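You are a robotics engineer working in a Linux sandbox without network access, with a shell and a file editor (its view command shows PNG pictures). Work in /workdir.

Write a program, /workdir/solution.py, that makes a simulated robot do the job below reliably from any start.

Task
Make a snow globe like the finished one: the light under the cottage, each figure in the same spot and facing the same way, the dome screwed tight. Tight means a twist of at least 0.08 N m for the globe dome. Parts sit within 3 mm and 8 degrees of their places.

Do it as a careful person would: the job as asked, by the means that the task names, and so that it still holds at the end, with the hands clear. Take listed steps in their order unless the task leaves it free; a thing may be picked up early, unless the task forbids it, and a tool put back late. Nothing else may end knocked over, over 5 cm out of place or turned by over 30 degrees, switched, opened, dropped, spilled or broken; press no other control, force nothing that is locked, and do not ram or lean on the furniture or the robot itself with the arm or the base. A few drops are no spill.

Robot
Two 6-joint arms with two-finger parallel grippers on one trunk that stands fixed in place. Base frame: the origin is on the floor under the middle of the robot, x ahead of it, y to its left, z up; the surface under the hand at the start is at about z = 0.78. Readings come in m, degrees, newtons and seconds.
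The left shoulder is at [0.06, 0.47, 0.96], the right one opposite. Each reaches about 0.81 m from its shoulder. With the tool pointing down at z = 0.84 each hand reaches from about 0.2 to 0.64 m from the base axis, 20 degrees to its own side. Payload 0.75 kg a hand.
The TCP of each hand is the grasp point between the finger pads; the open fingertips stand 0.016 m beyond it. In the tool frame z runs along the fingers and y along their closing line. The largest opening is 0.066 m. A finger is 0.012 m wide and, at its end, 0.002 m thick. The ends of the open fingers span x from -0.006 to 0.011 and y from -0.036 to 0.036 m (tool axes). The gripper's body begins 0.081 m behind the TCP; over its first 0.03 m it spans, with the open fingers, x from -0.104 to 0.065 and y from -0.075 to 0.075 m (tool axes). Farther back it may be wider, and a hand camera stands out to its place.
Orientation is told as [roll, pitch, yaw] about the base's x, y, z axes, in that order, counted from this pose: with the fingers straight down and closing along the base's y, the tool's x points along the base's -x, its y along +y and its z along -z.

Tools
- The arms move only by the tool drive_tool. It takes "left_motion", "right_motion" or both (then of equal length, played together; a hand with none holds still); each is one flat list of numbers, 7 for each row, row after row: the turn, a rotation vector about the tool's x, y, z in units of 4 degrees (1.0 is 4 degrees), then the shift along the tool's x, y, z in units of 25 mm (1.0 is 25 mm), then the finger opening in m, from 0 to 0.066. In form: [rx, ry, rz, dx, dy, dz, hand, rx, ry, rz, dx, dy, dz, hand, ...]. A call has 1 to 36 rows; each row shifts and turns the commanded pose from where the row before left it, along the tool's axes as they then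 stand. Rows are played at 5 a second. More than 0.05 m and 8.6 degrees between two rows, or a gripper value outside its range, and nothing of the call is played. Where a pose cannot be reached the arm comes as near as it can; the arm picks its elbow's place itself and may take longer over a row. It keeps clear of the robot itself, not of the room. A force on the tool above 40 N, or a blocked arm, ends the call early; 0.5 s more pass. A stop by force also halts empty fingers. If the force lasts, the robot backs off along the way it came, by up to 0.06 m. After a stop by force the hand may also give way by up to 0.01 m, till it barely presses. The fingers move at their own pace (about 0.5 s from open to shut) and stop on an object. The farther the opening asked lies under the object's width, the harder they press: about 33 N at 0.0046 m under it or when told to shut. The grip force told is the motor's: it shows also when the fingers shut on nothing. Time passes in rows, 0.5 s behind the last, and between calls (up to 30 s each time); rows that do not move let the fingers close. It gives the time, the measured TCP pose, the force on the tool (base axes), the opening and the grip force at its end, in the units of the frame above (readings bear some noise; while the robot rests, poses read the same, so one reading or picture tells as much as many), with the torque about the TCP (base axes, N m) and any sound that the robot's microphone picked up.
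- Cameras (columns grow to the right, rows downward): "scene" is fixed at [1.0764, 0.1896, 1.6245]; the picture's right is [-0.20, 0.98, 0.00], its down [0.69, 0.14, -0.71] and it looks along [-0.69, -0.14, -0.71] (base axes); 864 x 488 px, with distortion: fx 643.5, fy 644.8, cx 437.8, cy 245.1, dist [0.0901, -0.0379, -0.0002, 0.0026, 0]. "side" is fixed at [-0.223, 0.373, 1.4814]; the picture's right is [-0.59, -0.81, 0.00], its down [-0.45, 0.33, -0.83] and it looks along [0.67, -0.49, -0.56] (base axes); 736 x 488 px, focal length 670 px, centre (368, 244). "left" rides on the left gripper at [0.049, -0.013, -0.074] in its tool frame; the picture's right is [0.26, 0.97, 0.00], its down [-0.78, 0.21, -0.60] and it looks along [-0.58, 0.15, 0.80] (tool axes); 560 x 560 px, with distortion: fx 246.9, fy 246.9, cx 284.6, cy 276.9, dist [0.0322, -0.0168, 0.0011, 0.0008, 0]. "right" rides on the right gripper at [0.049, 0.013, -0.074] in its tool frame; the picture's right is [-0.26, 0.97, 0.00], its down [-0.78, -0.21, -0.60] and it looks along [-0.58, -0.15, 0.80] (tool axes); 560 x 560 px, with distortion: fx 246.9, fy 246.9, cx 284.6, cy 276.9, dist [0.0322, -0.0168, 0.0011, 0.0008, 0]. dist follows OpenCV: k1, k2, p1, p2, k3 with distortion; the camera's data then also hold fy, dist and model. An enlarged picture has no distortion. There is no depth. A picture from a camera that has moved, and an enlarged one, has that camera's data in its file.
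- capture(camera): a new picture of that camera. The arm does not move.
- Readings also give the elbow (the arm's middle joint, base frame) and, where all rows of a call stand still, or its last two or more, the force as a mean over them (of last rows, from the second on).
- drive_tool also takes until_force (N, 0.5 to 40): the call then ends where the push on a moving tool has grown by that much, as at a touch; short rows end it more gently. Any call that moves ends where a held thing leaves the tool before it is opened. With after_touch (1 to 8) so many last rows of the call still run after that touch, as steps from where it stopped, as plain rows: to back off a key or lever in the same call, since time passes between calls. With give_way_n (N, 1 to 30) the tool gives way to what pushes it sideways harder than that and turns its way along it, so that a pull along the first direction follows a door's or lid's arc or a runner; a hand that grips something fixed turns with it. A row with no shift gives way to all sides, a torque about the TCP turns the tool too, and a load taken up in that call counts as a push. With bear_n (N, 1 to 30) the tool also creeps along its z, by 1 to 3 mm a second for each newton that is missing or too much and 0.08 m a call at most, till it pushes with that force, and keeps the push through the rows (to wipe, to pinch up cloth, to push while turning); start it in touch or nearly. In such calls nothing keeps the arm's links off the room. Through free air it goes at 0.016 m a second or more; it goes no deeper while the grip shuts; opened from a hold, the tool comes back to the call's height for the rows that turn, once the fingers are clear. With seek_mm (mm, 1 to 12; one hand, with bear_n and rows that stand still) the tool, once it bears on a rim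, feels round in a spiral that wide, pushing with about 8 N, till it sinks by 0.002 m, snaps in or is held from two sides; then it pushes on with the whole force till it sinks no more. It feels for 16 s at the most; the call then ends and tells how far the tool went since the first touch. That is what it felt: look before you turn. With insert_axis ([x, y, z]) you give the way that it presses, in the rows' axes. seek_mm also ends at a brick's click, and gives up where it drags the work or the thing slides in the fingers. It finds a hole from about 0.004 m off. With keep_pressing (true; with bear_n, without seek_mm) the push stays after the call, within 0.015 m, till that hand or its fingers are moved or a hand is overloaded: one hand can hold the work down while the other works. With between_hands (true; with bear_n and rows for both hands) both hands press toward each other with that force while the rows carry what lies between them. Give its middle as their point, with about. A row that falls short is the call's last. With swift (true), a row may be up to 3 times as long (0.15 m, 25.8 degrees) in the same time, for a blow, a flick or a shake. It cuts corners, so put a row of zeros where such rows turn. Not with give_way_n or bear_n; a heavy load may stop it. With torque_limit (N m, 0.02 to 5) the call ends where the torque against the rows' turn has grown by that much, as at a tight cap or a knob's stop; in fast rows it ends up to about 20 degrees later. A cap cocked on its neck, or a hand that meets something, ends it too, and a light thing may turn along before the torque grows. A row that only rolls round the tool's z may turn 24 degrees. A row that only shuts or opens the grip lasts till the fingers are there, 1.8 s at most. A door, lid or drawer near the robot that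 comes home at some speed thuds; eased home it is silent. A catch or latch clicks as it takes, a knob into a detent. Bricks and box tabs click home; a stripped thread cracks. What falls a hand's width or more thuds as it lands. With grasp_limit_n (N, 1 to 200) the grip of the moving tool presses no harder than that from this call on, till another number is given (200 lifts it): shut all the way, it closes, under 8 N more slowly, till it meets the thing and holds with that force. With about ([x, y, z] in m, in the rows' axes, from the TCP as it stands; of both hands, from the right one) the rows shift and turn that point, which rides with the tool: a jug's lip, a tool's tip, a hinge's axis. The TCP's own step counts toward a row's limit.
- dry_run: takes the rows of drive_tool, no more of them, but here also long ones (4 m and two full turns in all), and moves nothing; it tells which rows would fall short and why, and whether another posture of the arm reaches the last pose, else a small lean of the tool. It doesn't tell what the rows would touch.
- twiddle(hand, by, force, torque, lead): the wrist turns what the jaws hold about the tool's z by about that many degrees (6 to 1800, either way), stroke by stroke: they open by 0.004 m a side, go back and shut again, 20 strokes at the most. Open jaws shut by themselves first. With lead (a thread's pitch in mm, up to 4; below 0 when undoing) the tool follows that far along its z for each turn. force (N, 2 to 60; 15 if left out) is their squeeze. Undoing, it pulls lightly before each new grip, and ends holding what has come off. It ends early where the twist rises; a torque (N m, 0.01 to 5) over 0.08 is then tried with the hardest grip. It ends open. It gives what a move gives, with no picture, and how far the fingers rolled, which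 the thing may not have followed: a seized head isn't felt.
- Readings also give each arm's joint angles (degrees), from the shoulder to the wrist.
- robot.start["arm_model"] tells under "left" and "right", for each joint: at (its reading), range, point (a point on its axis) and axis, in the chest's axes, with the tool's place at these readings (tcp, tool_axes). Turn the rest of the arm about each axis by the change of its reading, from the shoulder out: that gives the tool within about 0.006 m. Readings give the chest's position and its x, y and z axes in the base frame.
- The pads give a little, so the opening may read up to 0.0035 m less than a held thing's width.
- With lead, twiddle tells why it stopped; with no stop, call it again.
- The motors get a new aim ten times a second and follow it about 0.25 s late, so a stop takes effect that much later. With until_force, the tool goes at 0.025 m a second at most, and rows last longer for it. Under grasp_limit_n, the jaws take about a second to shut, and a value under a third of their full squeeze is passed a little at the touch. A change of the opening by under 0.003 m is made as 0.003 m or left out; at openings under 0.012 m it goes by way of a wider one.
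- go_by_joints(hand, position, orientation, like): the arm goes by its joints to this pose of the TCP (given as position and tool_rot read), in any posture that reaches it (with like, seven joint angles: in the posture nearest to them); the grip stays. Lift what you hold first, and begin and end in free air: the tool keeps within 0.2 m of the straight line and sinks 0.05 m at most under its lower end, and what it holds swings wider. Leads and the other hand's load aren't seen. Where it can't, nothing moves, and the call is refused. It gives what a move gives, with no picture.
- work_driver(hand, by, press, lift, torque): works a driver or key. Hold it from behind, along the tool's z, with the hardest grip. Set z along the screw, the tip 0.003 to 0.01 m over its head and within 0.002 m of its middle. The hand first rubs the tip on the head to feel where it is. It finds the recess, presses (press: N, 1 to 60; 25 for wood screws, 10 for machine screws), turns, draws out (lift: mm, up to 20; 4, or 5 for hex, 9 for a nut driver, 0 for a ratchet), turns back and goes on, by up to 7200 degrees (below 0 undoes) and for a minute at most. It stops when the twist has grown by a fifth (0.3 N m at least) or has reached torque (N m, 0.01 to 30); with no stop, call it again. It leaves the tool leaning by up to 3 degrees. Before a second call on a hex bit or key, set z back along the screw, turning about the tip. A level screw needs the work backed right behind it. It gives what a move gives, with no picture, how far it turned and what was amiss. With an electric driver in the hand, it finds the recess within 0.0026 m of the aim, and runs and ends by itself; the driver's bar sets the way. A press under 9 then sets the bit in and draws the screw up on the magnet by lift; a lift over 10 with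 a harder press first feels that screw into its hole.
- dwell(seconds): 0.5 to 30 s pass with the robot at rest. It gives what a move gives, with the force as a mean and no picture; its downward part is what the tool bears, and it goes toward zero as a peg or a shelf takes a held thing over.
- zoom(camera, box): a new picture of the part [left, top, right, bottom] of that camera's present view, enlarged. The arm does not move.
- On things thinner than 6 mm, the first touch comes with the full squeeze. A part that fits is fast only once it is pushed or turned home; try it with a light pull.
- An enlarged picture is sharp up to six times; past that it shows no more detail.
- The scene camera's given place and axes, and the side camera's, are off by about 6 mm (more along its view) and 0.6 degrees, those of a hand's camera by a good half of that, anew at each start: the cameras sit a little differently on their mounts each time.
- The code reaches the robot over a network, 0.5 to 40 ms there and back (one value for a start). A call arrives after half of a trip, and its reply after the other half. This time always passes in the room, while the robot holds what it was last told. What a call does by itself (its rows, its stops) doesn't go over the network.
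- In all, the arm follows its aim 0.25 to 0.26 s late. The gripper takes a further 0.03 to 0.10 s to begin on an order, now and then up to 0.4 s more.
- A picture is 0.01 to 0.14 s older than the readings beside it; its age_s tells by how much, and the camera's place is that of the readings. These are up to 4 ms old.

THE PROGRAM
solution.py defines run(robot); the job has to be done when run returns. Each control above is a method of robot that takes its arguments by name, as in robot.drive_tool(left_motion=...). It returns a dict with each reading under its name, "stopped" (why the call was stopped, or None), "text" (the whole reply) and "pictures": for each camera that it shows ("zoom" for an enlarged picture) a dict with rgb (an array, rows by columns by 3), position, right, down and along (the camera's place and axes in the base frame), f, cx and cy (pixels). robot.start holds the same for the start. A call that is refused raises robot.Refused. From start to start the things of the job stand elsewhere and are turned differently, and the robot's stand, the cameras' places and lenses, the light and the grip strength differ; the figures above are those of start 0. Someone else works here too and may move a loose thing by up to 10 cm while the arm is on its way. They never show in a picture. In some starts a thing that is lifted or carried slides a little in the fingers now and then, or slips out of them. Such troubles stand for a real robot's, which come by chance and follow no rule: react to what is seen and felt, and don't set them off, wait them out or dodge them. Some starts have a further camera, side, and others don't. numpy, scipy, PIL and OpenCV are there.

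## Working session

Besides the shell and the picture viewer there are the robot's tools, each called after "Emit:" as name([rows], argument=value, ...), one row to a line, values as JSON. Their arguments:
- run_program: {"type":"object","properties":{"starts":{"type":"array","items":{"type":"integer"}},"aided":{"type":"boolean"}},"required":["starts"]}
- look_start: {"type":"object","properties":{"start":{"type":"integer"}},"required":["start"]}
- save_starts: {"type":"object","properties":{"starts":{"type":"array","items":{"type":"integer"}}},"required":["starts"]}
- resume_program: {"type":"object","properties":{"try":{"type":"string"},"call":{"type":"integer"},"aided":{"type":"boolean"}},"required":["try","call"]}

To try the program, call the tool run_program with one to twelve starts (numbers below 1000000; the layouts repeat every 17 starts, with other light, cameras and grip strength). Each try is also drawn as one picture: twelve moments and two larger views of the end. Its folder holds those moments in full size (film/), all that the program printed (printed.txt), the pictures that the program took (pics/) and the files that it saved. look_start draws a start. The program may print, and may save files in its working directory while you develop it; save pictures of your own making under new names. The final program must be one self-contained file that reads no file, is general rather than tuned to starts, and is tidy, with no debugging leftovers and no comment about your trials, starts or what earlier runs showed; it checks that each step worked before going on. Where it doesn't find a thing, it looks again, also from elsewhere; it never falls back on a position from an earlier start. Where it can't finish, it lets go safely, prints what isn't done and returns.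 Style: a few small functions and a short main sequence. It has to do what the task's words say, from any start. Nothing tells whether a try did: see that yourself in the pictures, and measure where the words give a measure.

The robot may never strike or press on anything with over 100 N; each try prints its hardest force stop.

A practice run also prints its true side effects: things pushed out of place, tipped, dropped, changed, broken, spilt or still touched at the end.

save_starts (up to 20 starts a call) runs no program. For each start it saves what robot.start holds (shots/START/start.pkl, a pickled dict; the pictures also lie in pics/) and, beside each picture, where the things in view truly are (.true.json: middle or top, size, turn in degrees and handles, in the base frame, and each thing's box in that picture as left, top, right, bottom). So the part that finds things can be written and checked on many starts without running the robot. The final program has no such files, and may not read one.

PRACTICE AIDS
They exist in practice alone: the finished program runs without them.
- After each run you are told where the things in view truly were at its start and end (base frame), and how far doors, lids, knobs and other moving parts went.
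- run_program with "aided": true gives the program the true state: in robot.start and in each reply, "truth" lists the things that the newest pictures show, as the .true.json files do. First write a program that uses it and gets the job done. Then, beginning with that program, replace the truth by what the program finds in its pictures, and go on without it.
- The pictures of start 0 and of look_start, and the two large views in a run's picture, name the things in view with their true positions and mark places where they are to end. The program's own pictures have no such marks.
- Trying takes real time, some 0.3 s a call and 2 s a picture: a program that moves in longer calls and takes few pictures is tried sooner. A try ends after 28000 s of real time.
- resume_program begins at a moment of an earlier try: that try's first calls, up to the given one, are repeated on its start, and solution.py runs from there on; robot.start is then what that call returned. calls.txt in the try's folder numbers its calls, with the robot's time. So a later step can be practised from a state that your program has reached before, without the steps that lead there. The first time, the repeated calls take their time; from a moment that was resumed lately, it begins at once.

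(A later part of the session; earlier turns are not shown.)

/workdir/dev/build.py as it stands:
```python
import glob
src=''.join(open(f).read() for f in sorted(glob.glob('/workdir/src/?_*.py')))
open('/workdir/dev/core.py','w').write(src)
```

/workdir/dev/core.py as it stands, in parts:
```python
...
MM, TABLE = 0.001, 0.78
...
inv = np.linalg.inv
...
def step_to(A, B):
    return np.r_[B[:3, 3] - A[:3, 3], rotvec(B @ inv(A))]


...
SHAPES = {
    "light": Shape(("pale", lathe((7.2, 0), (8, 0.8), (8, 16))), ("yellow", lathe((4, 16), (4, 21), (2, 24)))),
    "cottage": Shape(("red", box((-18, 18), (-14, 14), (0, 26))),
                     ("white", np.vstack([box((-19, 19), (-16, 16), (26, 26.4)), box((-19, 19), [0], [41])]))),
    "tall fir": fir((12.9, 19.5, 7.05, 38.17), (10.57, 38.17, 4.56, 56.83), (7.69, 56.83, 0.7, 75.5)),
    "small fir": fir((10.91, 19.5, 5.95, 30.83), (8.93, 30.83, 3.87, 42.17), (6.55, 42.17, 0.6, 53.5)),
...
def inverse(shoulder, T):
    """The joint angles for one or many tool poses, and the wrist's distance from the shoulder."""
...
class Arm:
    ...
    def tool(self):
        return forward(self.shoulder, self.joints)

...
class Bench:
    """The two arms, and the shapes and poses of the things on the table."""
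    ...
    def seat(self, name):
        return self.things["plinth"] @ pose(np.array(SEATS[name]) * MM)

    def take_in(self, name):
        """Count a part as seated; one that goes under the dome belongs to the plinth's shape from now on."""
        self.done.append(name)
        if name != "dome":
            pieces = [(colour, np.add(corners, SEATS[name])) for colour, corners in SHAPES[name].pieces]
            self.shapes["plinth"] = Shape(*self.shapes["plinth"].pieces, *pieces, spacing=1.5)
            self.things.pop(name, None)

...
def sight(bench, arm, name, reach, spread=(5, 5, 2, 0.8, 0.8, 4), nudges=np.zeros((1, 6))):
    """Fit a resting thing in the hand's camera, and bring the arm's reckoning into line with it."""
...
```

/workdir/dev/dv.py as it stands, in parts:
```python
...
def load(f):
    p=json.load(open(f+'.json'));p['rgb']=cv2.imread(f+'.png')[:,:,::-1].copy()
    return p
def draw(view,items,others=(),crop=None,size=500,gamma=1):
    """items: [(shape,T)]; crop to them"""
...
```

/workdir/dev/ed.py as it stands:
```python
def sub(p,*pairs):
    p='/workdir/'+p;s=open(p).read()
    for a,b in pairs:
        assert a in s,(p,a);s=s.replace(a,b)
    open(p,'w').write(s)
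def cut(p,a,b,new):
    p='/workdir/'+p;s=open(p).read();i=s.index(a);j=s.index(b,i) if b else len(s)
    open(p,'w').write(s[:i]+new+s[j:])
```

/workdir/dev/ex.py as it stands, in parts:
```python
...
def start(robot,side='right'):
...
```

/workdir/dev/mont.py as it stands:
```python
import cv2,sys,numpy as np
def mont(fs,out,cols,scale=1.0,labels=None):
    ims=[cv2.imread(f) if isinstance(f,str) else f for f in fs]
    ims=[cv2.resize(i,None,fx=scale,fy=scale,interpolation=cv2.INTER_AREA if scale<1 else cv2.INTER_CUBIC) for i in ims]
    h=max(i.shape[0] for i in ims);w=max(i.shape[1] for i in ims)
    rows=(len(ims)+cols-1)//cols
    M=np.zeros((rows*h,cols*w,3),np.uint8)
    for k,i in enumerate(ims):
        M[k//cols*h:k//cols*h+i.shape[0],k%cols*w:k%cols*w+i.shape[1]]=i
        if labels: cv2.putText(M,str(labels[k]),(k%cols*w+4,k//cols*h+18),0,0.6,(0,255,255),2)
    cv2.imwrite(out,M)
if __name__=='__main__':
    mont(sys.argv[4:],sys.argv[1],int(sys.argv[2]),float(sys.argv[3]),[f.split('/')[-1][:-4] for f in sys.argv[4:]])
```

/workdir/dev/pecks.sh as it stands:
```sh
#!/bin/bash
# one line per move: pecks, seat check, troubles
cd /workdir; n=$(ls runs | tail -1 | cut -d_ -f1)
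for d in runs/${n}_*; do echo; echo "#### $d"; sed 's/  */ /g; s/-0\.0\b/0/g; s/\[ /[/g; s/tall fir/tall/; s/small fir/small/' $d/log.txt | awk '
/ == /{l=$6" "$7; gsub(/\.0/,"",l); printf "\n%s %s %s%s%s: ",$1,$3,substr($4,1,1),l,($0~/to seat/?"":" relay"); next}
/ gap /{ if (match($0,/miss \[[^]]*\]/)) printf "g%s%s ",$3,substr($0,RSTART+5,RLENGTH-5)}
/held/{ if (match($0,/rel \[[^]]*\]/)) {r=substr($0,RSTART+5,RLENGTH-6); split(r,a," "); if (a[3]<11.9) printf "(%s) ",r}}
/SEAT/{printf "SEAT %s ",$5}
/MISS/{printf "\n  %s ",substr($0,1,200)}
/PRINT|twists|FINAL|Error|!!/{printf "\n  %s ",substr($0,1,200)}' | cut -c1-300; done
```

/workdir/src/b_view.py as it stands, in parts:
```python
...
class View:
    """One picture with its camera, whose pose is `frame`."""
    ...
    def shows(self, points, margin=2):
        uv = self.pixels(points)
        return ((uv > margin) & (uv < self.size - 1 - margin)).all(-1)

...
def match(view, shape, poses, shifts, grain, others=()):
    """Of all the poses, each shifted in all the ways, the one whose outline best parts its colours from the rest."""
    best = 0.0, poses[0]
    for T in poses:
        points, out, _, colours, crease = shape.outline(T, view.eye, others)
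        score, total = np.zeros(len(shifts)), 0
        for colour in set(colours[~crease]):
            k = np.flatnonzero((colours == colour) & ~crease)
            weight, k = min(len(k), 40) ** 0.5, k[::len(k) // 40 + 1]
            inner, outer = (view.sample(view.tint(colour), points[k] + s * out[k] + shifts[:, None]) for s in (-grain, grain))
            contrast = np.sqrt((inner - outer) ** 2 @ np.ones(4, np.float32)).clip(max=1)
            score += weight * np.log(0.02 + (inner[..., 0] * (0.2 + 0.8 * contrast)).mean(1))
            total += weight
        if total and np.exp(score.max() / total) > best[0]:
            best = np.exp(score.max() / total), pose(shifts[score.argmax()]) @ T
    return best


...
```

Emit:
run_program(starts=[219,220,212,222], aided=true)

```text
start 219: the program ran to its end; ended at 942 s after 540 calls; force stops 0; side effects: none; picture: runs/047_start219/film.png
truly, at the start (base frame, m): globe plinth middle [0.383, -0.142, 0.798], turned -91.0 degrees; button light middle [0.261, 0.12, 0.792], turned 39.0 degrees; toy cottage middle [0.313, 0.229, 0.795], turned 1.0 degrees; tall fir middle [0.463, 0.027, 0.818], turned -100.0 degrees; small fir middle [0.27, -0.05, 0.807], turned 103.0 degrees; toy deer middle [0.319, 0.07, 0.81], turned -92.0 degrees; toy lantern middle [0.391, 0.123, 0.819], turned -92.0 degrees; globe dome middle [0.368, -0.324, 0.85], turned 132.0 degrees; figure board middle [0.354, 0.069, 0.788], turned -92.0 degrees; clear wrapper middle [0.587, -0.028, 0.785], its own corners [[0.553, -0.024, 0.78], [0.561, -0.048, 0.78], [0.62, -0.025, 0.78], [0.615, -0.011, 0.781]], 72% lying open; fox card middle [0.579, 0.277, 0.781], turned -48.0 degrees; frosted paper sprig middle [0.604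, 0.301, 0.78], turned 45.0 degrees; paste spatula middle [0.676, -0.106, 0.787], turned -147.0 degrees; paper deer cutout middle [0.627, 0.282, 0.781], turned 23.0 degrees; fine paintbrush middle [0.65, -0.05, 0.783], turned 23.0 degrees; paper hat cutout middle [0.576, 0.378, 0.781], turned 101.0 degrees
truly, at the end (base frame, m): globe plinth middle [0.385, -0.147, 0.798], turned -98.0 degrees; button light middle [0.407, -0.15, 0.817], turned -45.0 degrees; toy cottage middle [0.407, -0.15, 0.832], turned -98.0 degrees; tall fir middle [0.398, -0.112, 0.844], turned 157.0 degrees; small fir middle [0.389, -0.183, 0.833], turned 83.0 degrees; toy deer middle [0.359, -0.13, 0.83], turned -98.0 degrees; toy lantern middle [0.352, -0.164, 0.839], turned -118.0 degrees; globe dome middle [0.385, -0.147, 0.876], turned 60.0 degrees; finished snow globe middle [0.38, -0.497, 0.863], turned -87.0 degrees; soft dusting brush middle [0.524, -0.41, 0.785], turned -87.0 degrees; foam tape roll middle [0.599, 0.46, 0.785], turned -90.0 degrees; greeting card middle [0.58, 0.63, 0.78], turned -84.0 degrees; paper hat cutout middle [0.576, 0.378, 0.781], turned 101.0 degrees; flat paintbrush middle [0.559, -0.4, 0.785], turned -82.0 degrees; plywood sledge shape middle [0.611, 0.392, 0.783], turned 70.0 degrees; paper poinsettia middle [0.614, 0.395, 0.78], turned 63.0 degrees
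The snow globe is finished.

start 220: the program ran to its end; ended at 1061 s after 564 calls; force stops 0; side effects: none; picture: runs/047_start220/film.png
truly, at the start (base frame, m): globe plinth middle [0.337, -0.065, 0.798], turned 102.0 degrees; button light middle [0.409, 0.109, 0.792], turned -25.0 degrees; toy cottage middle [0.276, 0.155, 0.795], turned -171.0 degrees; tall fir middle [0.5, 0.066, 0.818], turned -114.0 degrees; small fir middle [0.263, 0.264, 0.807], turned 59.0 degrees; toy deer middle [0.325, 0.202, 0.81], turned -90.0 degrees; toy lantern middle [0.395, 0.258, 0.819], turned -90.0 degrees; globe dome middle [0.351, -0.227, 0.85], turned -96.0 degrees; figure board middle [0.36, 0.203, 0.788], turned -90.0 degrees; clear wrapper middle [0.587, 0.072, 0.785], its own corners [[0.553, 0.076, 0.78], [0.561, 0.051, 0.78], [0.62, 0.075, 0.78], [0.615, 0.089, 0.781]], 72% lying open; paste spatula middle [0.676, -0.006, 0.787], turned -147.0 degrees; fox card middle [0.579, 0.377, 0.781], turned -48.0 degrees; paper hat cutout middle [0.576, 0.478, 0.781], turned 101.0 degrees; frosted paper sprig middle [0.604, 0.401, 0.78], turned 45.0 degrees; small sorting dish middle [0.625, -0.19, 0.793], turned -90.0 degrees; fine paintbrush middle [0.65, 0.05, 0.783], turned 23.0 degrees
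truly, at the end (base frame, m): globe plinth middle [0.338, -0.061, 0.798], turned 96.0 degrees; button light middle [0.316, -0.063, 0.817], turned 174.0 degrees; toy cottage middle [0.316, -0.063, 0.832], turned 97.0 degrees; tall fir middle [0.334, -0.097, 0.844], turned -95.0 degrees; small fir middle [0.326, -0.026, 0.833], turned 149.0 degrees; toy deer middle [0.367, -0.07, 0.83], turned 96.0 degrees; toy lantern middle [0.366, -0.036, 0.839], turned -96.0 degrees; globe dome middle [0.338, -0.061, 0.876], turned -158.0 degrees; finished snow globe middle [0.344, -0.396, 0.863], turned -105.0 degrees; paper hat cutout middle [0.576, 0.478, 0.781], turned 101.0 degrees; foam tape roll middle [0.599, 0.559, 0.785], turned -90.0 degrees; plywood sledge shape middle [0.611, 0.492, 0.783], turned 70.0 degrees; paper poinsettia middle [0.614, 0.495, 0.78], turned 63.0 degrees; fox card middle [0.579, 0.377, 0.781], turned -48.0 degrees; soft dusting brush middle [0.524, -0.31, 0.785], turned -87.0 degrees; paper baubles cutout middle [0.627, 0.457, 0.782], turned -131.0 degrees
Trying again: the right arm was stopped: out of reach
The snow globe is finished.

start 212: the program ran to its end; ended at 1233 s after 660 calls; force stops 0; side effects: none; picture: runs/047_start212/film.png
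truly, at the start (base frame, m): globe plinth middle [0.491, -0.079, 0.798], turned -86.0 degrees; button light middle [0.364, 0.091, 0.792], turned -138.0 degrees; toy cottage middle [0.511, 0.065, 0.816], turned 50.0 degrees; tall fir middle [0.615, 0.081, 0.818], turned 163.0 degrees; small fir middle [0.435, -0.216, 0.807], turned -156.0 degrees; toy deer middle [0.421, 0.117, 0.81], turned -91.0 degrees; toy lantern middle [0.492, 0.172, 0.819], turned -91.0 degrees; globe dome middle [0.528, -0.245, 0.85], turned 177.0 degrees; figure board middle [0.456, 0.118, 0.788], turned -91.0 degrees; finished snow globe middle [0.45, -0.431, 0.863], turned -71.0 degrees
truly, at the end (base frame, m): globe plinth middle [0.49, -0.081, 0.798], turned -87.0 degrees; button light middle [0.513, -0.079, 0.817], turned -169.0 degrees; toy cottage middle [0.512, -0.079, 0.832], turned -87.0 degrees; tall fir middle [0.497, -0.044, 0.844], turned 122.0 degrees; small fir middle [0.5, -0.116, 0.833], turned -103.0 degrees; toy deer middle [0.462, -0.069, 0.83], turned -87.0 degrees; toy lantern middle [0.462, -0.104, 0.839], turned 12.0 degrees; globe dome middle [0.393, -0.239, 0.85], turned 158.0 degrees; finished snow globe middle [0.45, -0.431, 0.863], turned -71.0 degrees; soft dusting brush middle [0.624, -0.36, 0.785], turned -87.0 degrees
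Trying again: the plinth is not where it was
Trying again: the plinth is not where it was
Trying again: the plinth is not where it was
Trying again: the plinth is not where it was
Trying again: the right arm was stopped: stopped in row 1 (right hand): the held thing left the tool; the commanded pose is now the measured one
Trying again: the plinth is not where it was
Trying again: the plinth is not where it was
Trying again: the right arm was stopped: stopped in row 9 (right hand): the held thing left the tool; the commanded pose is now the measured one
Not done: dome, screwing

start 222: the program ran to its end; ended at 884 s after 457 calls; force stops 0; side effects: none; picture: runs/047_start222/film.png
truly, at the start (base frame, m): globe plinth middle [0.428, -0.128, 0.798], turned -92.0 degrees; button light middle [0.292, -0.185, 0.792], turned 124.0 degrees; toy cottage middle [0.356, -0.009, 0.816], turned 164.0 degrees; tall fir middle [0.482, -0.025, 0.818], turned -92.0 degrees; small fir middle [0.419, 0.087, 0.807], turned -104.0 degrees; toy deer middle [0.282, 0.046, 0.81], turned -91.0 degrees; toy lantern middle [0.353, 0.1, 0.819], turned -91.0 degrees; globe dome middle [0.396, -0.314, 0.85], turned -113.0 degrees; figure board middle [0.317, 0.046, 0.788], turned -91.0 degrees; paste spatula middle [0.676, -0.106, 0.787], turned -147.0 degrees; small sorting dish middle [0.625, -0.29, 0.793], turned -90.0 degrees; soft dusting brush middle [0.524, -0.41, 0.785], turned -87.0 degrees; clear wrapper middle [0.587, -0.028, 0.785], its own corners [[0.553, -0.024, 0.78], [0.561, -0.048, 0.78], [0.62, -0.025, 0.78], [0.615, -0.011, 0.781]], 72% lying open; finished snow globe middle [0.367, -0.495, 0.863], turned -106.0 degrees; flat paintbrush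 middle [0.559, -0.4, 0.785], turned -82.0 degrees; fine paintbrush middle [0.65, -0.05, 0.783], turned 23.0 degrees
truly, at the end (base frame, m): globe plinth middle [0.425, -0.127, 0.798], turned -95.0 degrees; button light middle [0.447, -0.129, 0.817], turned -173.0 degrees; toy cottage middle [0.447, -0.129, 0.832], turned -95.0 degrees; tall fir middle [0.436, -0.092, 0.844], turned -105.0 degrees; small fir middle [0.43, -0.163, 0.833], turned -126.0 degrees; toy deer middle [0.399, -0.111, 0.83], turned -95.0 degrees; toy lantern middle [0.393, -0.146, 0.839], turned -129.0 degrees; globe dome middle [0.425, -0.127, 0.876], turned 173.0 degrees; finished snow globe middle [0.367, -0.495, 0.863], turned -106.0 degrees; soft dusting brush middle [0.524, -0.41, 0.785], turned -87.0 degrees; flat paintbrush middle [0.559, -0.4, 0.785], turned -82.0 degrees; foam tape roll middle [0.599, 0.46, 0.785], turned -90.0 degrees; greeting card middle [0.58, 0.63, 0.78], turned -84.0 degrees; paper hat cutout middle [0.576, 0.378, 0.781], turned 101.0 degrees; plywood sledge shape middle [0.611, 0.392, 0.783], turned 70.0 degrees; paper poinsettia middle [0.614, 0.395, 0.78], turned 63.0 degrees
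The snow globe is finished.
```

```bash
cd /workdir; dev/pecks.sh | grep -v "twists [0-9-]" | cut -c1-260
```

```text
#### runs/047_start212

9 light r[30 30]: 
44 light r[30 30]: g14.4[0.2 0.3 0.9] (0.9 -1.2 5.6) (-0.9 0.1 1.9) (-1.1 0.4 -0.2) SEAT 0.72 
145 cottage r[40 40] relay: g30.6[0.5 -0.6 0.7] 
204 cottage r[20 20]: g36.9[0.3 0.4 -0.4] (-0.3 0.5 10.5) (-0.9 0.8 2.8) (-0.4 0.1 -0.5) SEAT 0.86 
276 deer l[40 40]: 
294 deer l[40 40]: g7.4[-0.9 0.2 -0.5] (0.0 0.2 8.2) (0.4 0.5 8.1) (-2.4 -0.6 9.2) (-0.9 -0.4 8.1) (0.0 -0.1 0.2) SEAT 0.70 
407 small r[20 20]: g20.3[-0.2 -0.4 0.7] (1.3 -2.7 9.6) (0.8 -1.6 9.4) (-0.4 0.1 1.3) (-0.3 0.0 0.6) SEAT 0.76 
512 lantern l[50 50] relay: g12.3[-0.3 0.7 -1.1] 
576 lantern r[19 20]: g12.5[0.3 -0.2 -0.3] (0.2 -0.6 5.6) (-0.6 0.2 0) SEAT 0.90 
652 tall l[40 40]: g24.5[0.3 -0.6 0.6] (-0.3 -0.5 1.9) (0.4 -0.2 0) SEAT 0.80 
724 dome r[30 30]: g24.7[-0.8 -0.4 -0.5] 
   754 PRINT Trying again: the plinth is not where it was 
   784 PRINT Trying again: the plinth is not where it was 
   815 PRINT Trying again: the plinth is not where it was 
866 dome r[30 30]: 
892 dome r[30 30]: g24.3[-0.2 0.9 -0.1] 
   919 PRINT Trying again: the plinth is not where it was 
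968 dome r[30 30]: 
994 dome r[30 30]: g24.9[-0.1 0.6 0.5] 
   1011 !! stopped in row 1 (right hand): the held thing left the tool; the commanded pose is now the measured one 
   1016 PRINT Trying again: the right arm was stopped: stopped in row 1 (right hand): the held thing left the tool; the commanded pose is now the measured one 
1020 dome r[30 30]: 
1046 dome r[30 30]: g24.7[-0.3 0.3 0] 
   1074 PRINT Trying again: the plinth is not where it was 
   1104 PRINT Trying again: the plinth is not where it was 
1154 dome r[30 30]: 
1179 dome r[30 30]: g24.9[-0.5 0 0.2] 
   1198 !! stopped in row 9 (right hand): the held thing left the tool; the commanded pose is now the measured one 
   1202 PRINT Trying again: the right arm was stopped: stopped in row 9 (right hand): the held thing left the tool; the commanded pose is now the measured one 
1206 dome r[30 30]: 
   1233 PRINT Not done: dome, screwing 
   1233 FINAL lig ok cot ok tal ok sma ok dee ok lan ok dom BAD [152.7 -105.1 -25.5] yaw -115 tilt 0 plinth [0.49, -0.081] -87.0 

#### runs/047_start219

9 light r[20 20]: 
45 light r[20 20]: g14.4[-0.8 0.7 -1.8] (0.5 1.4 0) (0.6 1.5 -0.3) SEAT 0.74 
118 cottage l[-23 63] relay: 
138 cottage l[-23 63] relay: g34.8[0.7 0.6 -0.5] 
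197 cottage l[-17 34] relay: g36.7[0.1 0.2 -0.3] 
262 cottage l[-26 60] relay: g36.7[0.6 0.0 -1.6] 
335 cottage r[10 10]: g36.7[-0.1 0.3 -0.5] (0.7 -0.3 10.3) (0.5 1.3 0.7) (0.5 1.5 0.7) SEAT 0.57 
410 deer r[20 20]: g7.4[0.2 0.6 1.2] (0.1 0.9 11.2) (1.0 0.3 3.0) SEAT 0.67 
472 small r[10 10]: g20.4[-1.7 -0.2 -0.2] (0.1 0.1 1.6) (0.1 0.0 -0.1) SEAT 0.70 
533 lantern r[40 40]: g12.5[0.8 1.1 -0.4] (-1.2 -1.6 9.2) (0.6 0.3 4.8) (-0.1 0.6 0) SEAT 0.87 
625 tall l[40 40]: g24.0[-0.3 -0.3 -0.5] (-0.2 -0.8 3.4) (-0.3 -0.8 -0.1) SEAT 0.83 
705 dome r[10 10]: g25.0[-1.0 -0.6 0.3] (0 -0.2 7.4) (0.0 -0.3 8.1) SEAT 0.49 g24.7[-0.5 0.2 1.9] 
   934 twists height -1.0 
   942 PRINT The snow globe is finished. 
   942 FINAL lig ok cot ok tal ok sma ok dee ok lan ok dom ok plinth [0.385, -0.147] -98.0 

#### runs/047_start220

8 light l[20 20]: 
42 light l[20 20]: g14.4[0.6 0.4 1.2] (0.8 0.8 0.7) (-0.5 0.5 0.2) SEAT 0.74 
129 cottage l[-33 53] relay: g35.0[-0.4 -0.6 0.8] 
216 cottage l[-17 34] relay: g36.9[-0.4 -0.3 0] 
273 cottage r[-46 40]: 
301 cottage r[-46 40]: 
   322 !! right hand out of reach, approached as far as the arm can: row 14 (row 14: the arm would meet the robot's body; short by 0.005 m and 0.0 degrees) 
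   326 PRINT Trying again: the right arm was stopped: out of reach 
335 cottage r[47 -40]: 
362 cottage r[47 -40]: g36.9[-0.4 0.4 0.5] (1.7 -0.7 8.7) (0.4 0.4 -1.5) (0.2 0.1 -1.7) SEAT 0.71 
442 deer l[30 30]: g7.4[-0.5 -0.6 0.1] (-0.8 -1.0 8.6) (-0.2 -1.3 9.1) (0.6 0.1 1.8) (0.2 0.1 0.5) SEAT 0.61 
549 small l[10 10]: g20.5[0.6 -0.3 1.1] (-0.1 0.4 3.4) (-0.3 0.6 0.1) SEAT 0.71 
625 lantern l[30 30]: g12.3[0.5 -1.1 0.4] (-0.4 -0.1 4.3) (-0.3 0.6 0.0) SEAT 0.75 
700 tall l[-20 -20]: g24.3[1.3 -0.7 2.2] (-0.4 -0.2 7.5) (-0.4 -0.2 1.4) SEAT 0.63 
798 dome r[10 10]: g24.9[0.2 0 -0.2] (1.8 1.3 11.0) (-0.1 0.3 7.1) (-0.1 0.3 6.9) SEAT 0.56 g24.9[-0.7 0.7 -0.5] 
   1053 twists height 0.5 
   1061 PRINT The snow globe is finished. 
   1061 FINAL lig ok cot ok tal ok sma ok dee ok lan ok dom ok plinth [0.338, -0.061] 96.0 

#### runs/047_start222

9 light r[10 10]: 
41 light r[10 10]: g14.4[0.0 -0.3 0.4] (0 0.9 1.2) (0 0.7 0.1) SEAT 0.72 
101 cottage r[19 20]: g30.4[-1.0 -0.8 -1.4] (0.2 -0.7 10.1) (-1.1 0.9 2.7) (-1.0 0.7 2.7) (-2.9 0.3 10.8) (-0.6 0.1 -0.2) (-1.1 0.3 -0.4) SEAT 0.80 
207 deer r[10 10]: g7.6[0.7 -0.3 0.0] (-0.5 1.3 10.3) (-0.2 1.5 10.5) (-0.2 1.2 8.7) (0.5 0.7 9.8) (0.9 -0.2 5.1) (0.0 0.6 0.9) SEAT 0.76 
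316 small l[21 20] relay: 
335 small l[21 20] relay: g20.5[1.2 -0.9 0.4] 
397 small r[10 10]: g20.1[0.0 0 -0.5] (0.3 -0.5 4.9) (-0.1 0.1 0.1) SEAT 0.71 
466 lantern r[30 30]: g12.5[-0.9 -0.2 -0.6] (-0.5 0.9 7.6) (0.2 0.9 -0.4) SEAT 0.85 
532 tall l[40 40]: g24.3[0.3 -0.5 -0.3] (0.1 -0.5 4.3) (0.2 -0.1 0.3) SEAT 0.81 
614 dome r[10 10]: g24.3[-0.2 0.1 0.0] (2.2 3.6 7.9) (-0.4 3.3 8.5) (0.2 -0.4 6.7) (0.2 -0.4 6.6) SEAT 0.50 g24.3[0.1 -0.5 1.3] 
   877 twists height 1.1 
   884 PRINT The snow globe is finished. 
   884 FINAL lig ok cot ok tal ok sma ok dee ok lan ok dom ok plinth [0.425, -0.127] -95.0 
```

```bash
cd /workdir; sed 's/  */ /g' runs/047_start212/log.txt | awk '$1>=700' | cut -c1-230; ls runs/047_start212/v* | tail -45 | xargs -n1 basename | tr '\n' ' '
```

```text
 702 v99 plinth 0.56 shift [0.3 0.1] held 0.62 moved 0.5,0.5 rel [ 1.5 0.2 15.9] tilt [-0.3 0.3] Fz 5.1 miss [ 0.2 -1.4 0.5] then [0.0 0.0 0.0]
 706 v100 plinth 0.45 shift [ 0.2 -0.1] held 0.64 moved 0.7,0.6 rel [-0.3 -0.5 1.9] tilt [0.6 0.6] Fz 5.2 miss [ 0.1 -0.1 0.3] then [ 0.0 -0.3 -10.8]
 709 v101 plinth 0.47 shift [0.1 0.3] held 0.60 moved 0.3,0.4 rel [ 0.4 -0.2 -0.0] tilt [0.4 0.8] Fz 8.8 miss [ 0.1 -0.1 0.3] then [ 0.3 -0.9 -13.0]
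 714 before letting go TRUE rel [ 0.4 0.9 -0.3] yaw -151 tilt 1 pl [0.49, -0.08] -87.0
 714 after TRUE rel [-0.6 0.9 -0.3] yaw -151 tilt 0 pl [0.49, -0.081] -87.0
 715 v102 plinth 0.55 shift [-1.0 0.5] [ 0.0 0.0 -0.0 0.0 0.0 -0.4]
 719 v103 SEAT tall fir 0.80 [-0.0 -0.3 0.1] tilt 0.3 yaw 0.4
 719 CP 417 survey
 724 == dome right lean [30.0 30.0] w 0.0262 from [0.507, -0.228, 0.78] to seat 0.1s
 730 v104 dome 0.57 shift [-4.7 -0.4] [ 0.0 0.0 -1.5 -0.4 -0.5 7.9]
 736 v105 dome 0.61 shift [ 1.2 -0.8] [ 0.0 0.0 1.3 0.1 0.0 -1.6]
 741 gap 24.7 F 25.6 miss [-0.8 -0.4 -0.5] trim [1.4 2.2 4.2]
 752 v106 plinth 0.09 shift [0.0 0.0] [24.3 13.8 0.8 0.0 -0.1 -5.8]
 754 PRINT Trying again: the plinth is not where it was
 754 CP 432 survey
 762 SURVEY v107 pli 67 0.470,-0.066,0 y-88
 783 v108 plinth 0.09 shift [0.0 0.0] [24.0 19.7 -0.2 0.5 -0.2 -9.5]
 784 PRINT Trying again: the plinth is not where it was
 784 CP 446 survey
 792 SURVEY v109 pli 67 0.470,-0.066,0 y-88
 813 v110 plinth 0.09 shift [0.0 0.0] [23.9 16.0 0.7 0.1 0.4 -8.7]
 815 PRINT Trying again: the plinth is not where it was
 815 CP 460 survey
 822 SURVEY v111 pli 67 0.470,-0.066,0 y-88
 859 before letting go TRUE rel [149.3 -93.9 -25.5] yaw -123 tilt 0 pl [0.49, -0.081] -87.0
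 859 after TRUE rel [149.3 -93.9 -25.5] yaw -123 tilt 0 pl [0.49, -0.081] -87.0
 862 CP 480 survey
 866 == dome right lean [30.0 30.0] w 0.0262 from [0.382, -0.216, 0.78] to seat 0.2s
 876 fingers [ 0.0 -0.1 0.2] 0.68 [ 0.1 -0.1 0.6] 0.66 [ 0.0 -0.1 0.7] 0.70 rival 0.73
 876 v112 plinth 0.66 shift [ 1.3 -1.0] [ 0.0 0.0 -0.4 -0.1 -0.3 1.2]
 876 v113 plinth 0.66 shift [-0.2 -0.3] [ 0.0 0.0 -0.0 -0.0 0.0 0.0]
 876 prepared right cam [-5.7 -1.2 8.8] off [ 0.0 -0.0 0.5 -0.1 0.1 1.5] sh [-16.5 15.5 0.0]
 876 CP 491 survey
 892 == dome right lean [30.0 30.0] w 0.0262 from [0.382, -0.216, 0.78] to seat 0.1s
 896 v114 dome 0.57 shift [-4.8 0.9] [ 0.0 0.0 -1.3 -0.1 -0.3 0.4]
 901 v115 dome 0.45 shift [ 2.0 -1.1] [0.0 0.0 1.1 0.1 0.1 0.3]
 905 gap 24.3 F 25.3 miss [-0.2 0.9 -0.1] trim [-0.9 0.4 2.2]
 917 v116 plinth 0.09 shift [0.0 0.0] [24.8 15.1 1.5 -0.3 0.0 -5.3]
 919 PRINT Trying again: the plinth is not where it was
 919 CP 505 survey
 927 SURVEY v117 pli 67 0.470,-0.066,0 y-88
 962 before letting go TRUE rel [148.4 -91.9 -25.5] yaw -123 tilt 0 pl [0.49, -0.081] -87.0
 962 after TRUE rel [148.4 -91.9 -25.5] yaw -123 tilt 0 pl [0.49, -0.081] -87.0
 964 CP 524 survey
 968 == dome right lean [30.0 30.0] w 0.0262 from [0.382, -0.216, 0.78] to seat 0.1s
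 978 fingers [-0.1 0.3 -0.3] 0.68 [-0.0 0.3 -0.6] 0.68 [ 0.1 0.2 -0.2] 0.72 rival 0.72
 978 v118 plinth 0.67 shift [2.8 0.5] [ 0.0 0.0 -0.4 -0.1 -0.3 1.2]
 978 v119 plinth 0.67 shift [-0.3 0.0] [ 0.0 0.0 0.0 -0.0 0.1 -0.0]
 978 prepared right cam [-5.7 -1.4 9.2] off [ 0.0 -0.1 0.5 -0.1 0.1 1.5] sh [-16.7 15.8 0.0]
 978 CP 535 survey
 994 == dome right lean [30.0 30.0] w 0.0262 from [0.382, -0.216, 0.78] to seat 0.1s
 998 v120 dome 0.57 shift [-6.5 -0.4] [ 0.0 0.0 -1.7 -0.1 -0.3 8.0]
 1004 v121 dome 0.47 shift [ 1.8 -0.6] [0.0 0.0 1.1 0.1 0.1 0.3]
 1007 gap 24.9 F 25.5 miss [-0.1 0.6 0.5] trim [-0.6 1.5 1.6]
 1011 !! stopped in row 1 (right hand): the held thing left the tool; the commanded pose is now the measured one
 1016 PRINT Trying again: the right arm was stopped: stopped in row 1 (right hand): the held thing left the tool; the commanded pose is now the measured one
 1016 CP 548 survey
 1020 SURVEY v122 dom 57 0.388,-0.214,0
 1020 == dome right lean [30.0 30.0] w 0.0262 from [0.388, -0.214, 0.78] to seat 0.2s
 1030 fingers [-0.1 -0.1 -0.3] 0.71 [-0.1 -0.2 -0.4] 0.72 [ 0.1 -0.5 -0.1] 0.71 rival 0.73
 1030 v123 plinth 0.68 shift [4.7 1.4] [ 0.0 0.0 -0.0 0.0 -0.1 -0.0]
 1030 v124 plinth 0.66 shift [-0.2 -0.7] [ 0.0 0.0 -0.0 -0.1 0.0 0.0]
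 1030 prepared right cam [-5.6 -1.2 9.5] off [ 0.0 -0.1 0.4 -0.1 0.1 1.5] sh [-16.8 15.6 0.0]
 1030 CP 567 survey
 1046 == dome right lean [30.0 30.0] w 0.0262 from [0.388, -0.214, 0.78] to seat 0.1s
 1051 v125 dome 0.56 shift [-2.5 0.9] [ 0.0 0.0 -1.4 -0.1 -0.6 -6.6]
 1056 v126 dome 0.46 shift [ 1.4 -1.5] [ 0.0 0.0 1.2 0.1 -0.0 0.6]
 1059 gap 24.7 F 24.7 miss [-0.3 0.3 -0.0] trim [-0.4 1.4 2.1]
 1072 v127 plinth 0.08 shift [0.0 0.0] [25.8 17.0 -0.2 -0.2 0.1 -7.2]
 1074 PRINT Trying again: the plinth is not where it was
 1074 CP 581 survey
 1082 SURVEY v128 pli 67 0.470,-0.066,0 y-88
 1103 v129 plinth 0.10 shift [0.0 0.0] [27.1 10.0 -0.3 0.1 -0.7 -0.1]
 1104 PRINT Trying again: the plinth is not where it was
 1104 CP 595 survey
 1113 SURVEY v130 pli 66 0.470,-0.066,0 y-88
 1147 before letting go TRUE rel [148.3 -93.9 -25.5] yaw -116 tilt 0 pl [0.49, -0.081] -87.0
 1147 after TRUE rel [149.3 -93.9 -25.5] yaw -116 tilt 0 pl [0.49, -0.081] -87.0
 1150 CP 615 survey
 1154 == dome right lean [30.0 30.0] w 0.0262 from [0.382, -0.216, 0.78] to seat 0.2s
 1164 fingers [ 0.2 -0.0 0.2] 0.67 [ 0.1 -0.0 0.4] 0.69 [0.6 0.1 0.1] 0.73 rival 0.73
 1164 v131 plinth 0.67 shift [1.6 0.8] [ 0.0 0.0 -0.4 -0.0 -0.4 1.2]
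 1164 v132 plinth 0.66 shift [-0.3 -0.5] [ 0.0 0.0 0.0 -0.0 0.1 0.0]
 1164 prepared right cam [-5.9 -1.2 9.2] off [ 0.0 -0.1 0.4 -0.1 0.1 1.5] sh [-16.6 15.3 0.0]
 1164 CP 626 survey
 1179 == dome right lean [30.0 30.0] w 0.0262 from [0.382, -0.216, 0.78] to seat 0.1s
 1184 v133 dome 0.59 shift [-4.9 1.1] [ 0.0 0.0 -1.6 -0.1 -0.3 -7.6]
 1190 v134 dome 0.47 shift [ 1.0 -1.2] [0.0 0.0 1.5 0.1 0.0 0.3]
 1193 gap 24.9 F 24.6 miss [-0.5 -0.0 0.2] trim [0.1 0.4 2.2]
 1198 !! stopped in row 9 (right hand): the held thing left the tool; the commanded pose is now the measured one
 1202 PRINT Trying again: the right arm was stopped: stopped in row 9 (right hand): the held thing left the tool; the commanded pose is now the measured one
 1202 CP 639 survey
 1206 SURVEY v135 dom 55 0.373,-0.221,0
 1206 == dome right lean [30.0 30.0] w 0.0262 from [0.373, -0.221, 0.78] to seat 0.1s
 1217 fingers [-0.1 0.1 -0.1] 0.69 [-0.0 0.1 -0.1] 0.67 [-0.1 0.3 0.4] 0.69 rival 0.71
 1217 v136 plinth 0.67 shift [4.0 0.6] [ 0.0 0.0 -0.0 0.0 -0.1 -0.0]
 1217 v137 plinth 0.66 shift [-0.4 -0.4] [ 0.0 0.0 -0.0 -0.0 0.0 -0.0]
 1217 prepared right cam [-5.8 -1.3 9.3] off [ 0.0 -0.1 0.4 -0.0 0.1 1.5] sh [-16.9 15.5 0.0]
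 1233 PRINT Not done: dome, screwing
 1233 FINAL lig ok cot ok tal ok sma ok dee ok lan ok dom BAD [ 152.7 -105.1 -25.5] yaw -115 tilt 0 plinth [0.49, -0.081] -87.0
 1233 END
v093_seatlantern.jpg v094_findtallfir.jpg v095_tallfir.jpg v096_tallfir.jpg v097_plinth.jpg v098_plinth.jpg v099_plinth.jpg v100_plinth.jpg v101_plinth.jpg v102_plinth.jpg v103_seattallfir.jpg v104_dome.jpg v105_dome.jpg v106_plinth.jpg v107_findplinth.jpg v108_plinth.jpg v109_findplinth.jpg v110_plinth.jpg v111_findplinth.jpg v112_plinth.jpg v113_plinth.jpg v114_dome.jpg v115_dome.jpg v116_plinth.jpg v117_findplinth.jpg v118_plinth.jpg v119_plinth.jpg v120_dome.jpg v121_dome.jpg v122_finddome.jpg v123_plinth.jpg v124_plinth.jpg v125_dome.jpg v126_dome.jpg v127_plinth.jpg v128_findplinth.jpg v129_plinth.jpg v130_findplinth.jpg v131_plinth.jpg v132_plinth.jpg v133_dome.jpg v134_dome.jpg v135_finddome.jpg v136_plinth.jpg v137_plinth.jpg 
```

```bash
cd /workdir; R=runs/047_start212; python3 dev/mont.py dev/m1.png 3 0.8 $R/v105_dome.jpg $R/v106_plinth.jpg $R/v108_plinth.jpg $R/v112_plinth.jpg $R/v116_plinth.jpg $R/v127_plinth.jpg
```

```text
(no output)
```

View /workdir/dev/m1.png

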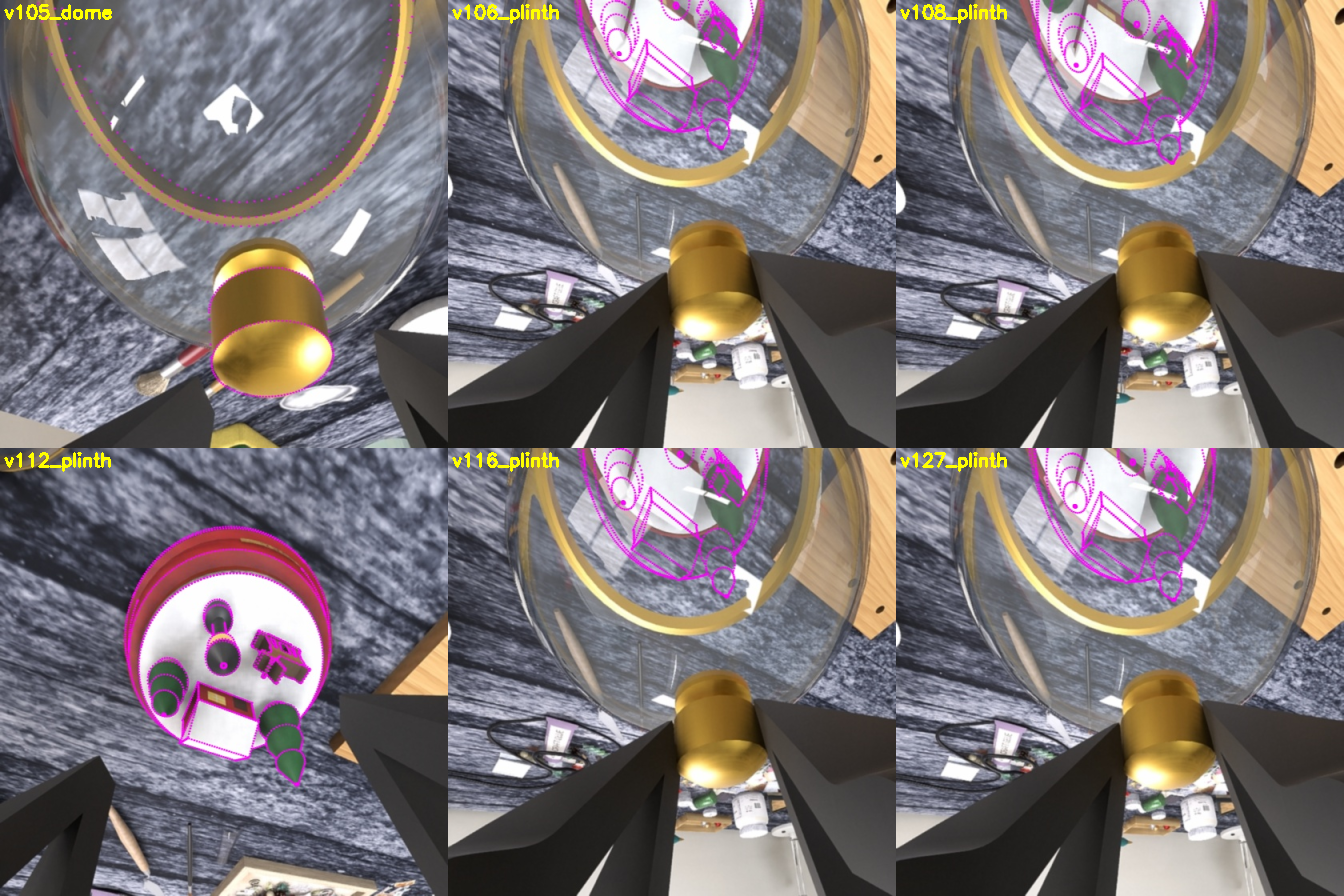

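```bash
cd /workdir/dev; cat > t45.py <<'E'
import sys,glob,pickle,types,core
from dv import *
np.set_printoptions(precision=1,suppress=True,linewidth=200)
folder='../runs/047_start212'
st0=pickle.load(open('../shots/0/start.pkl','rb'))
st0['pictures']={c:load(f'{folder}/pics/000_{c}') for c in('scene','left','right')}
ims=[]
for cp,before in ((432,417),(446,417),(505,491),(581,567),(595,567)):
    st=pickle.load(open(f'{folder}/cp{cp}.pkl','rb'));old=pickle.load(open(f'{folder}/cp{before}.pkl','rb'))
    b=Bench(types.SimpleNamespace(start=st0))
    for n in st['seated']: b.take_in(n)
    b.things=dict(st['things']);b.things['plinth']=old['things']['plinth']
    arm=b.arms[1];vars(arm).update(st['arms'][1])
    f=[f for f in sorted(glob.glob(f'{folder}/pics/*_zoom.png')) if int(f.split('/')[-1][:3])<=cp][-1]
    pic=load(f[:-4]);v=View(pic)
    arm.read=inverse(arm.base,v.frame@inv(arm.mount))[0]
    arm.robot=types.SimpleNamespace(zoom=lambda **k:{'pictures':{'zoom':pic}})
    T0=b.things['plinth'];s0=arm.shoulder.copy();fits=[];o=core.refine
    def rf(*a,**k): r=o(*a,**k);fits.append((a,r));return r
    core.refine=rf
    try: view=sight(b,arm,'plinth',25*MM);print(cp,'share',round(fits[0][1][1],2),'shift',(arm.shoulder-s0)/MM,step_to(T0,b.things['plinth'])*[1e3,1e3,1e3,57,57,57],(inv(b.seat('dome'))@arm.tool@arm.held)[:3,3]/MM);ims.append(draw(view,[(b.shapes['plinth'],b.things['plinth']),(SHAPES['dome'],arm.tool@arm.held)],crop=False,size=450))
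    except Trouble as e: print(cp,e,round(fits[0][1][1],2))
    core.refine=o
if ims: mont(ims,'m1.png',3,1)
E
python3 t45.py
cat > /tmp/e.py <<'E'
from ed import *
sub('src/b_view.py',
('''        score, total = np.zeros(len(shifts)), 0
        for colour in set(colours[~crease]):
            k = np.flatnonzero((colours == colour) & ~crease)
''','''        score, total, counted = np.zeros(len(shifts)), 0, view.shows(points) & ~crease
        for colour in set(colours[counted]):
            k = np.flatnonzero((colours == colour) & counted)
'''))
E
PYTHONPATH=. python3 /tmp/e.py; python3 build.py; python3 t45.py
```

```text
432 the plinth is not where it was 0.0
446 the dome is not seen between the fingers 0.29
505 the plinth is not where it was 0.09
581 the dome is not seen between the fingers 0.63
595 the plinth is not where it was 0.0
432 the plinth is not where it was 0.0
446 the dome is not seen between the fingers 0.29
505 share 0.46 shift [1.1 0.6 0. ] [ 0.   0.  -0.4  0.5 -0.2  0.1] [-2.2 -0.4 94.7]
581 the dome is not seen between the fingers 0.63
595 the plinth is not where it was 0.0
```

```bash
cd /workdir; ls runs/047_start212/pics/*.png | wc -l; ls runs/047_start212/pics/*.png | xargs -n1 basename | tail -32 | tr '\n' ' '; sed -n '426,433p;500,506p' runs/047_start212/calls.txt
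```

```text
316
646_zoom.png 647_zoom.png 648_zoom.png 649_zoom.png 650_zoom.png 651_zoom.png 652_zoom.png 655_zoom.png 663_scene.png 666_zoom.png 668_zoom.png 670_zoom.png 671_zoom.png 672_zoom.png 674_scene.png 676_zoom.png 679_zoom.png 687_scene.png 688_zoom.png 689_zoom.png 690_zoom.png 691_zoom.png 692_zoom.png 693_zoom.png 694_zoom.png 695_zoom.png 698_zoom.png 700_zoom.png 702_zoom.png 703_zoom.png 704_zoom.png 706_scene.png 426 740.0 s drive_tool
427 741.3 s drive_tool
428 744.6 s drive_tool
429 747.1 s drive_tool
430 752.5 s drive_tool
431 752.5 s zoom
432 754.2 s drive_tool
433 762.0 s drive_tool
500 905.4 s drive_tool
501 908.5 s drive_tool
502 911.0 s drive_tool
503 917.4 s drive_tool
504 917.4 s zoom
505 919.1 s drive_tool
506 926.9 s drive_tool
```

```bash
cd /workdir/dev; cat ../runs/047_start212/pics/704_zoom.json; python3 - <<'E'
import glob,json
fs=sorted(glob.glob('../runs/047_start212/pics/*_zoom.json'))
calls=[l.split() for l in open('../runs/047_start212/calls.txt') if l.split()[-1]=='zoom']
print(len(fs),len(calls))
E
```

```text
{"position": [0.411, -0.1398, 1.0033], "right": [-0.4821, 0.8747, 0.0494], "down": [0.5912, 0.2832, 0.7552], "along": [0.6466, 0.3934, -0.6536], "f": 572.9, "cx": 269.0, "cy": 565.6, "age_s": 0.023}285 285
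```

```bash
cd /workdir/dev; python3 - <<'E'
s=open('t45.py').read()
s=s.replace("""    f=[f for f in sorted(glob.glob(f'{folder}/pics/*_zoom.png')) if int(f.split('/')[-1][:3])<=cp][-1]
""","""    f=sorted(glob.glob(f'{folder}/pics/*_zoom.png'))[sum(l.split()[-1]=='zoom' and int(l.split()[0])<=cp for l in open(f'{folder}/calls.txt'))-1]
""")
open('t45.py','w').write(s)
E
python3 t45.py
```

```text
432 share 0.5 shift [1.7 2.3 0. ] [ 0.   0.  -0.6  0.3 -0.3  0.4] [ -0.2   1.8 101.1]
446 share 0.49 shift [1.3 1.8 0. ] [ 0.   0.  -1.2  0.3 -0.2  0.9] [ 1.4 -0.8 96.1]
505 share 0.52 shift [0.9 0.7 0. ] [ 0.   0.  -0.9  0.4 -0.8 -0.7] [ 0.2  4.5 99.7]
581 share 0.49 shift [-0.5  1.2  0. ] [ 0.   0.  -0.4  0.6 -0.5 -0.3] [  1.3   0.1 102.6]
595 share 0.47 shift [-0.5  0.2  0. ] [ 0.   0.  -0.9  0.1 -0.7 -0. ] [ 1.6 -2.2 94.2]
```

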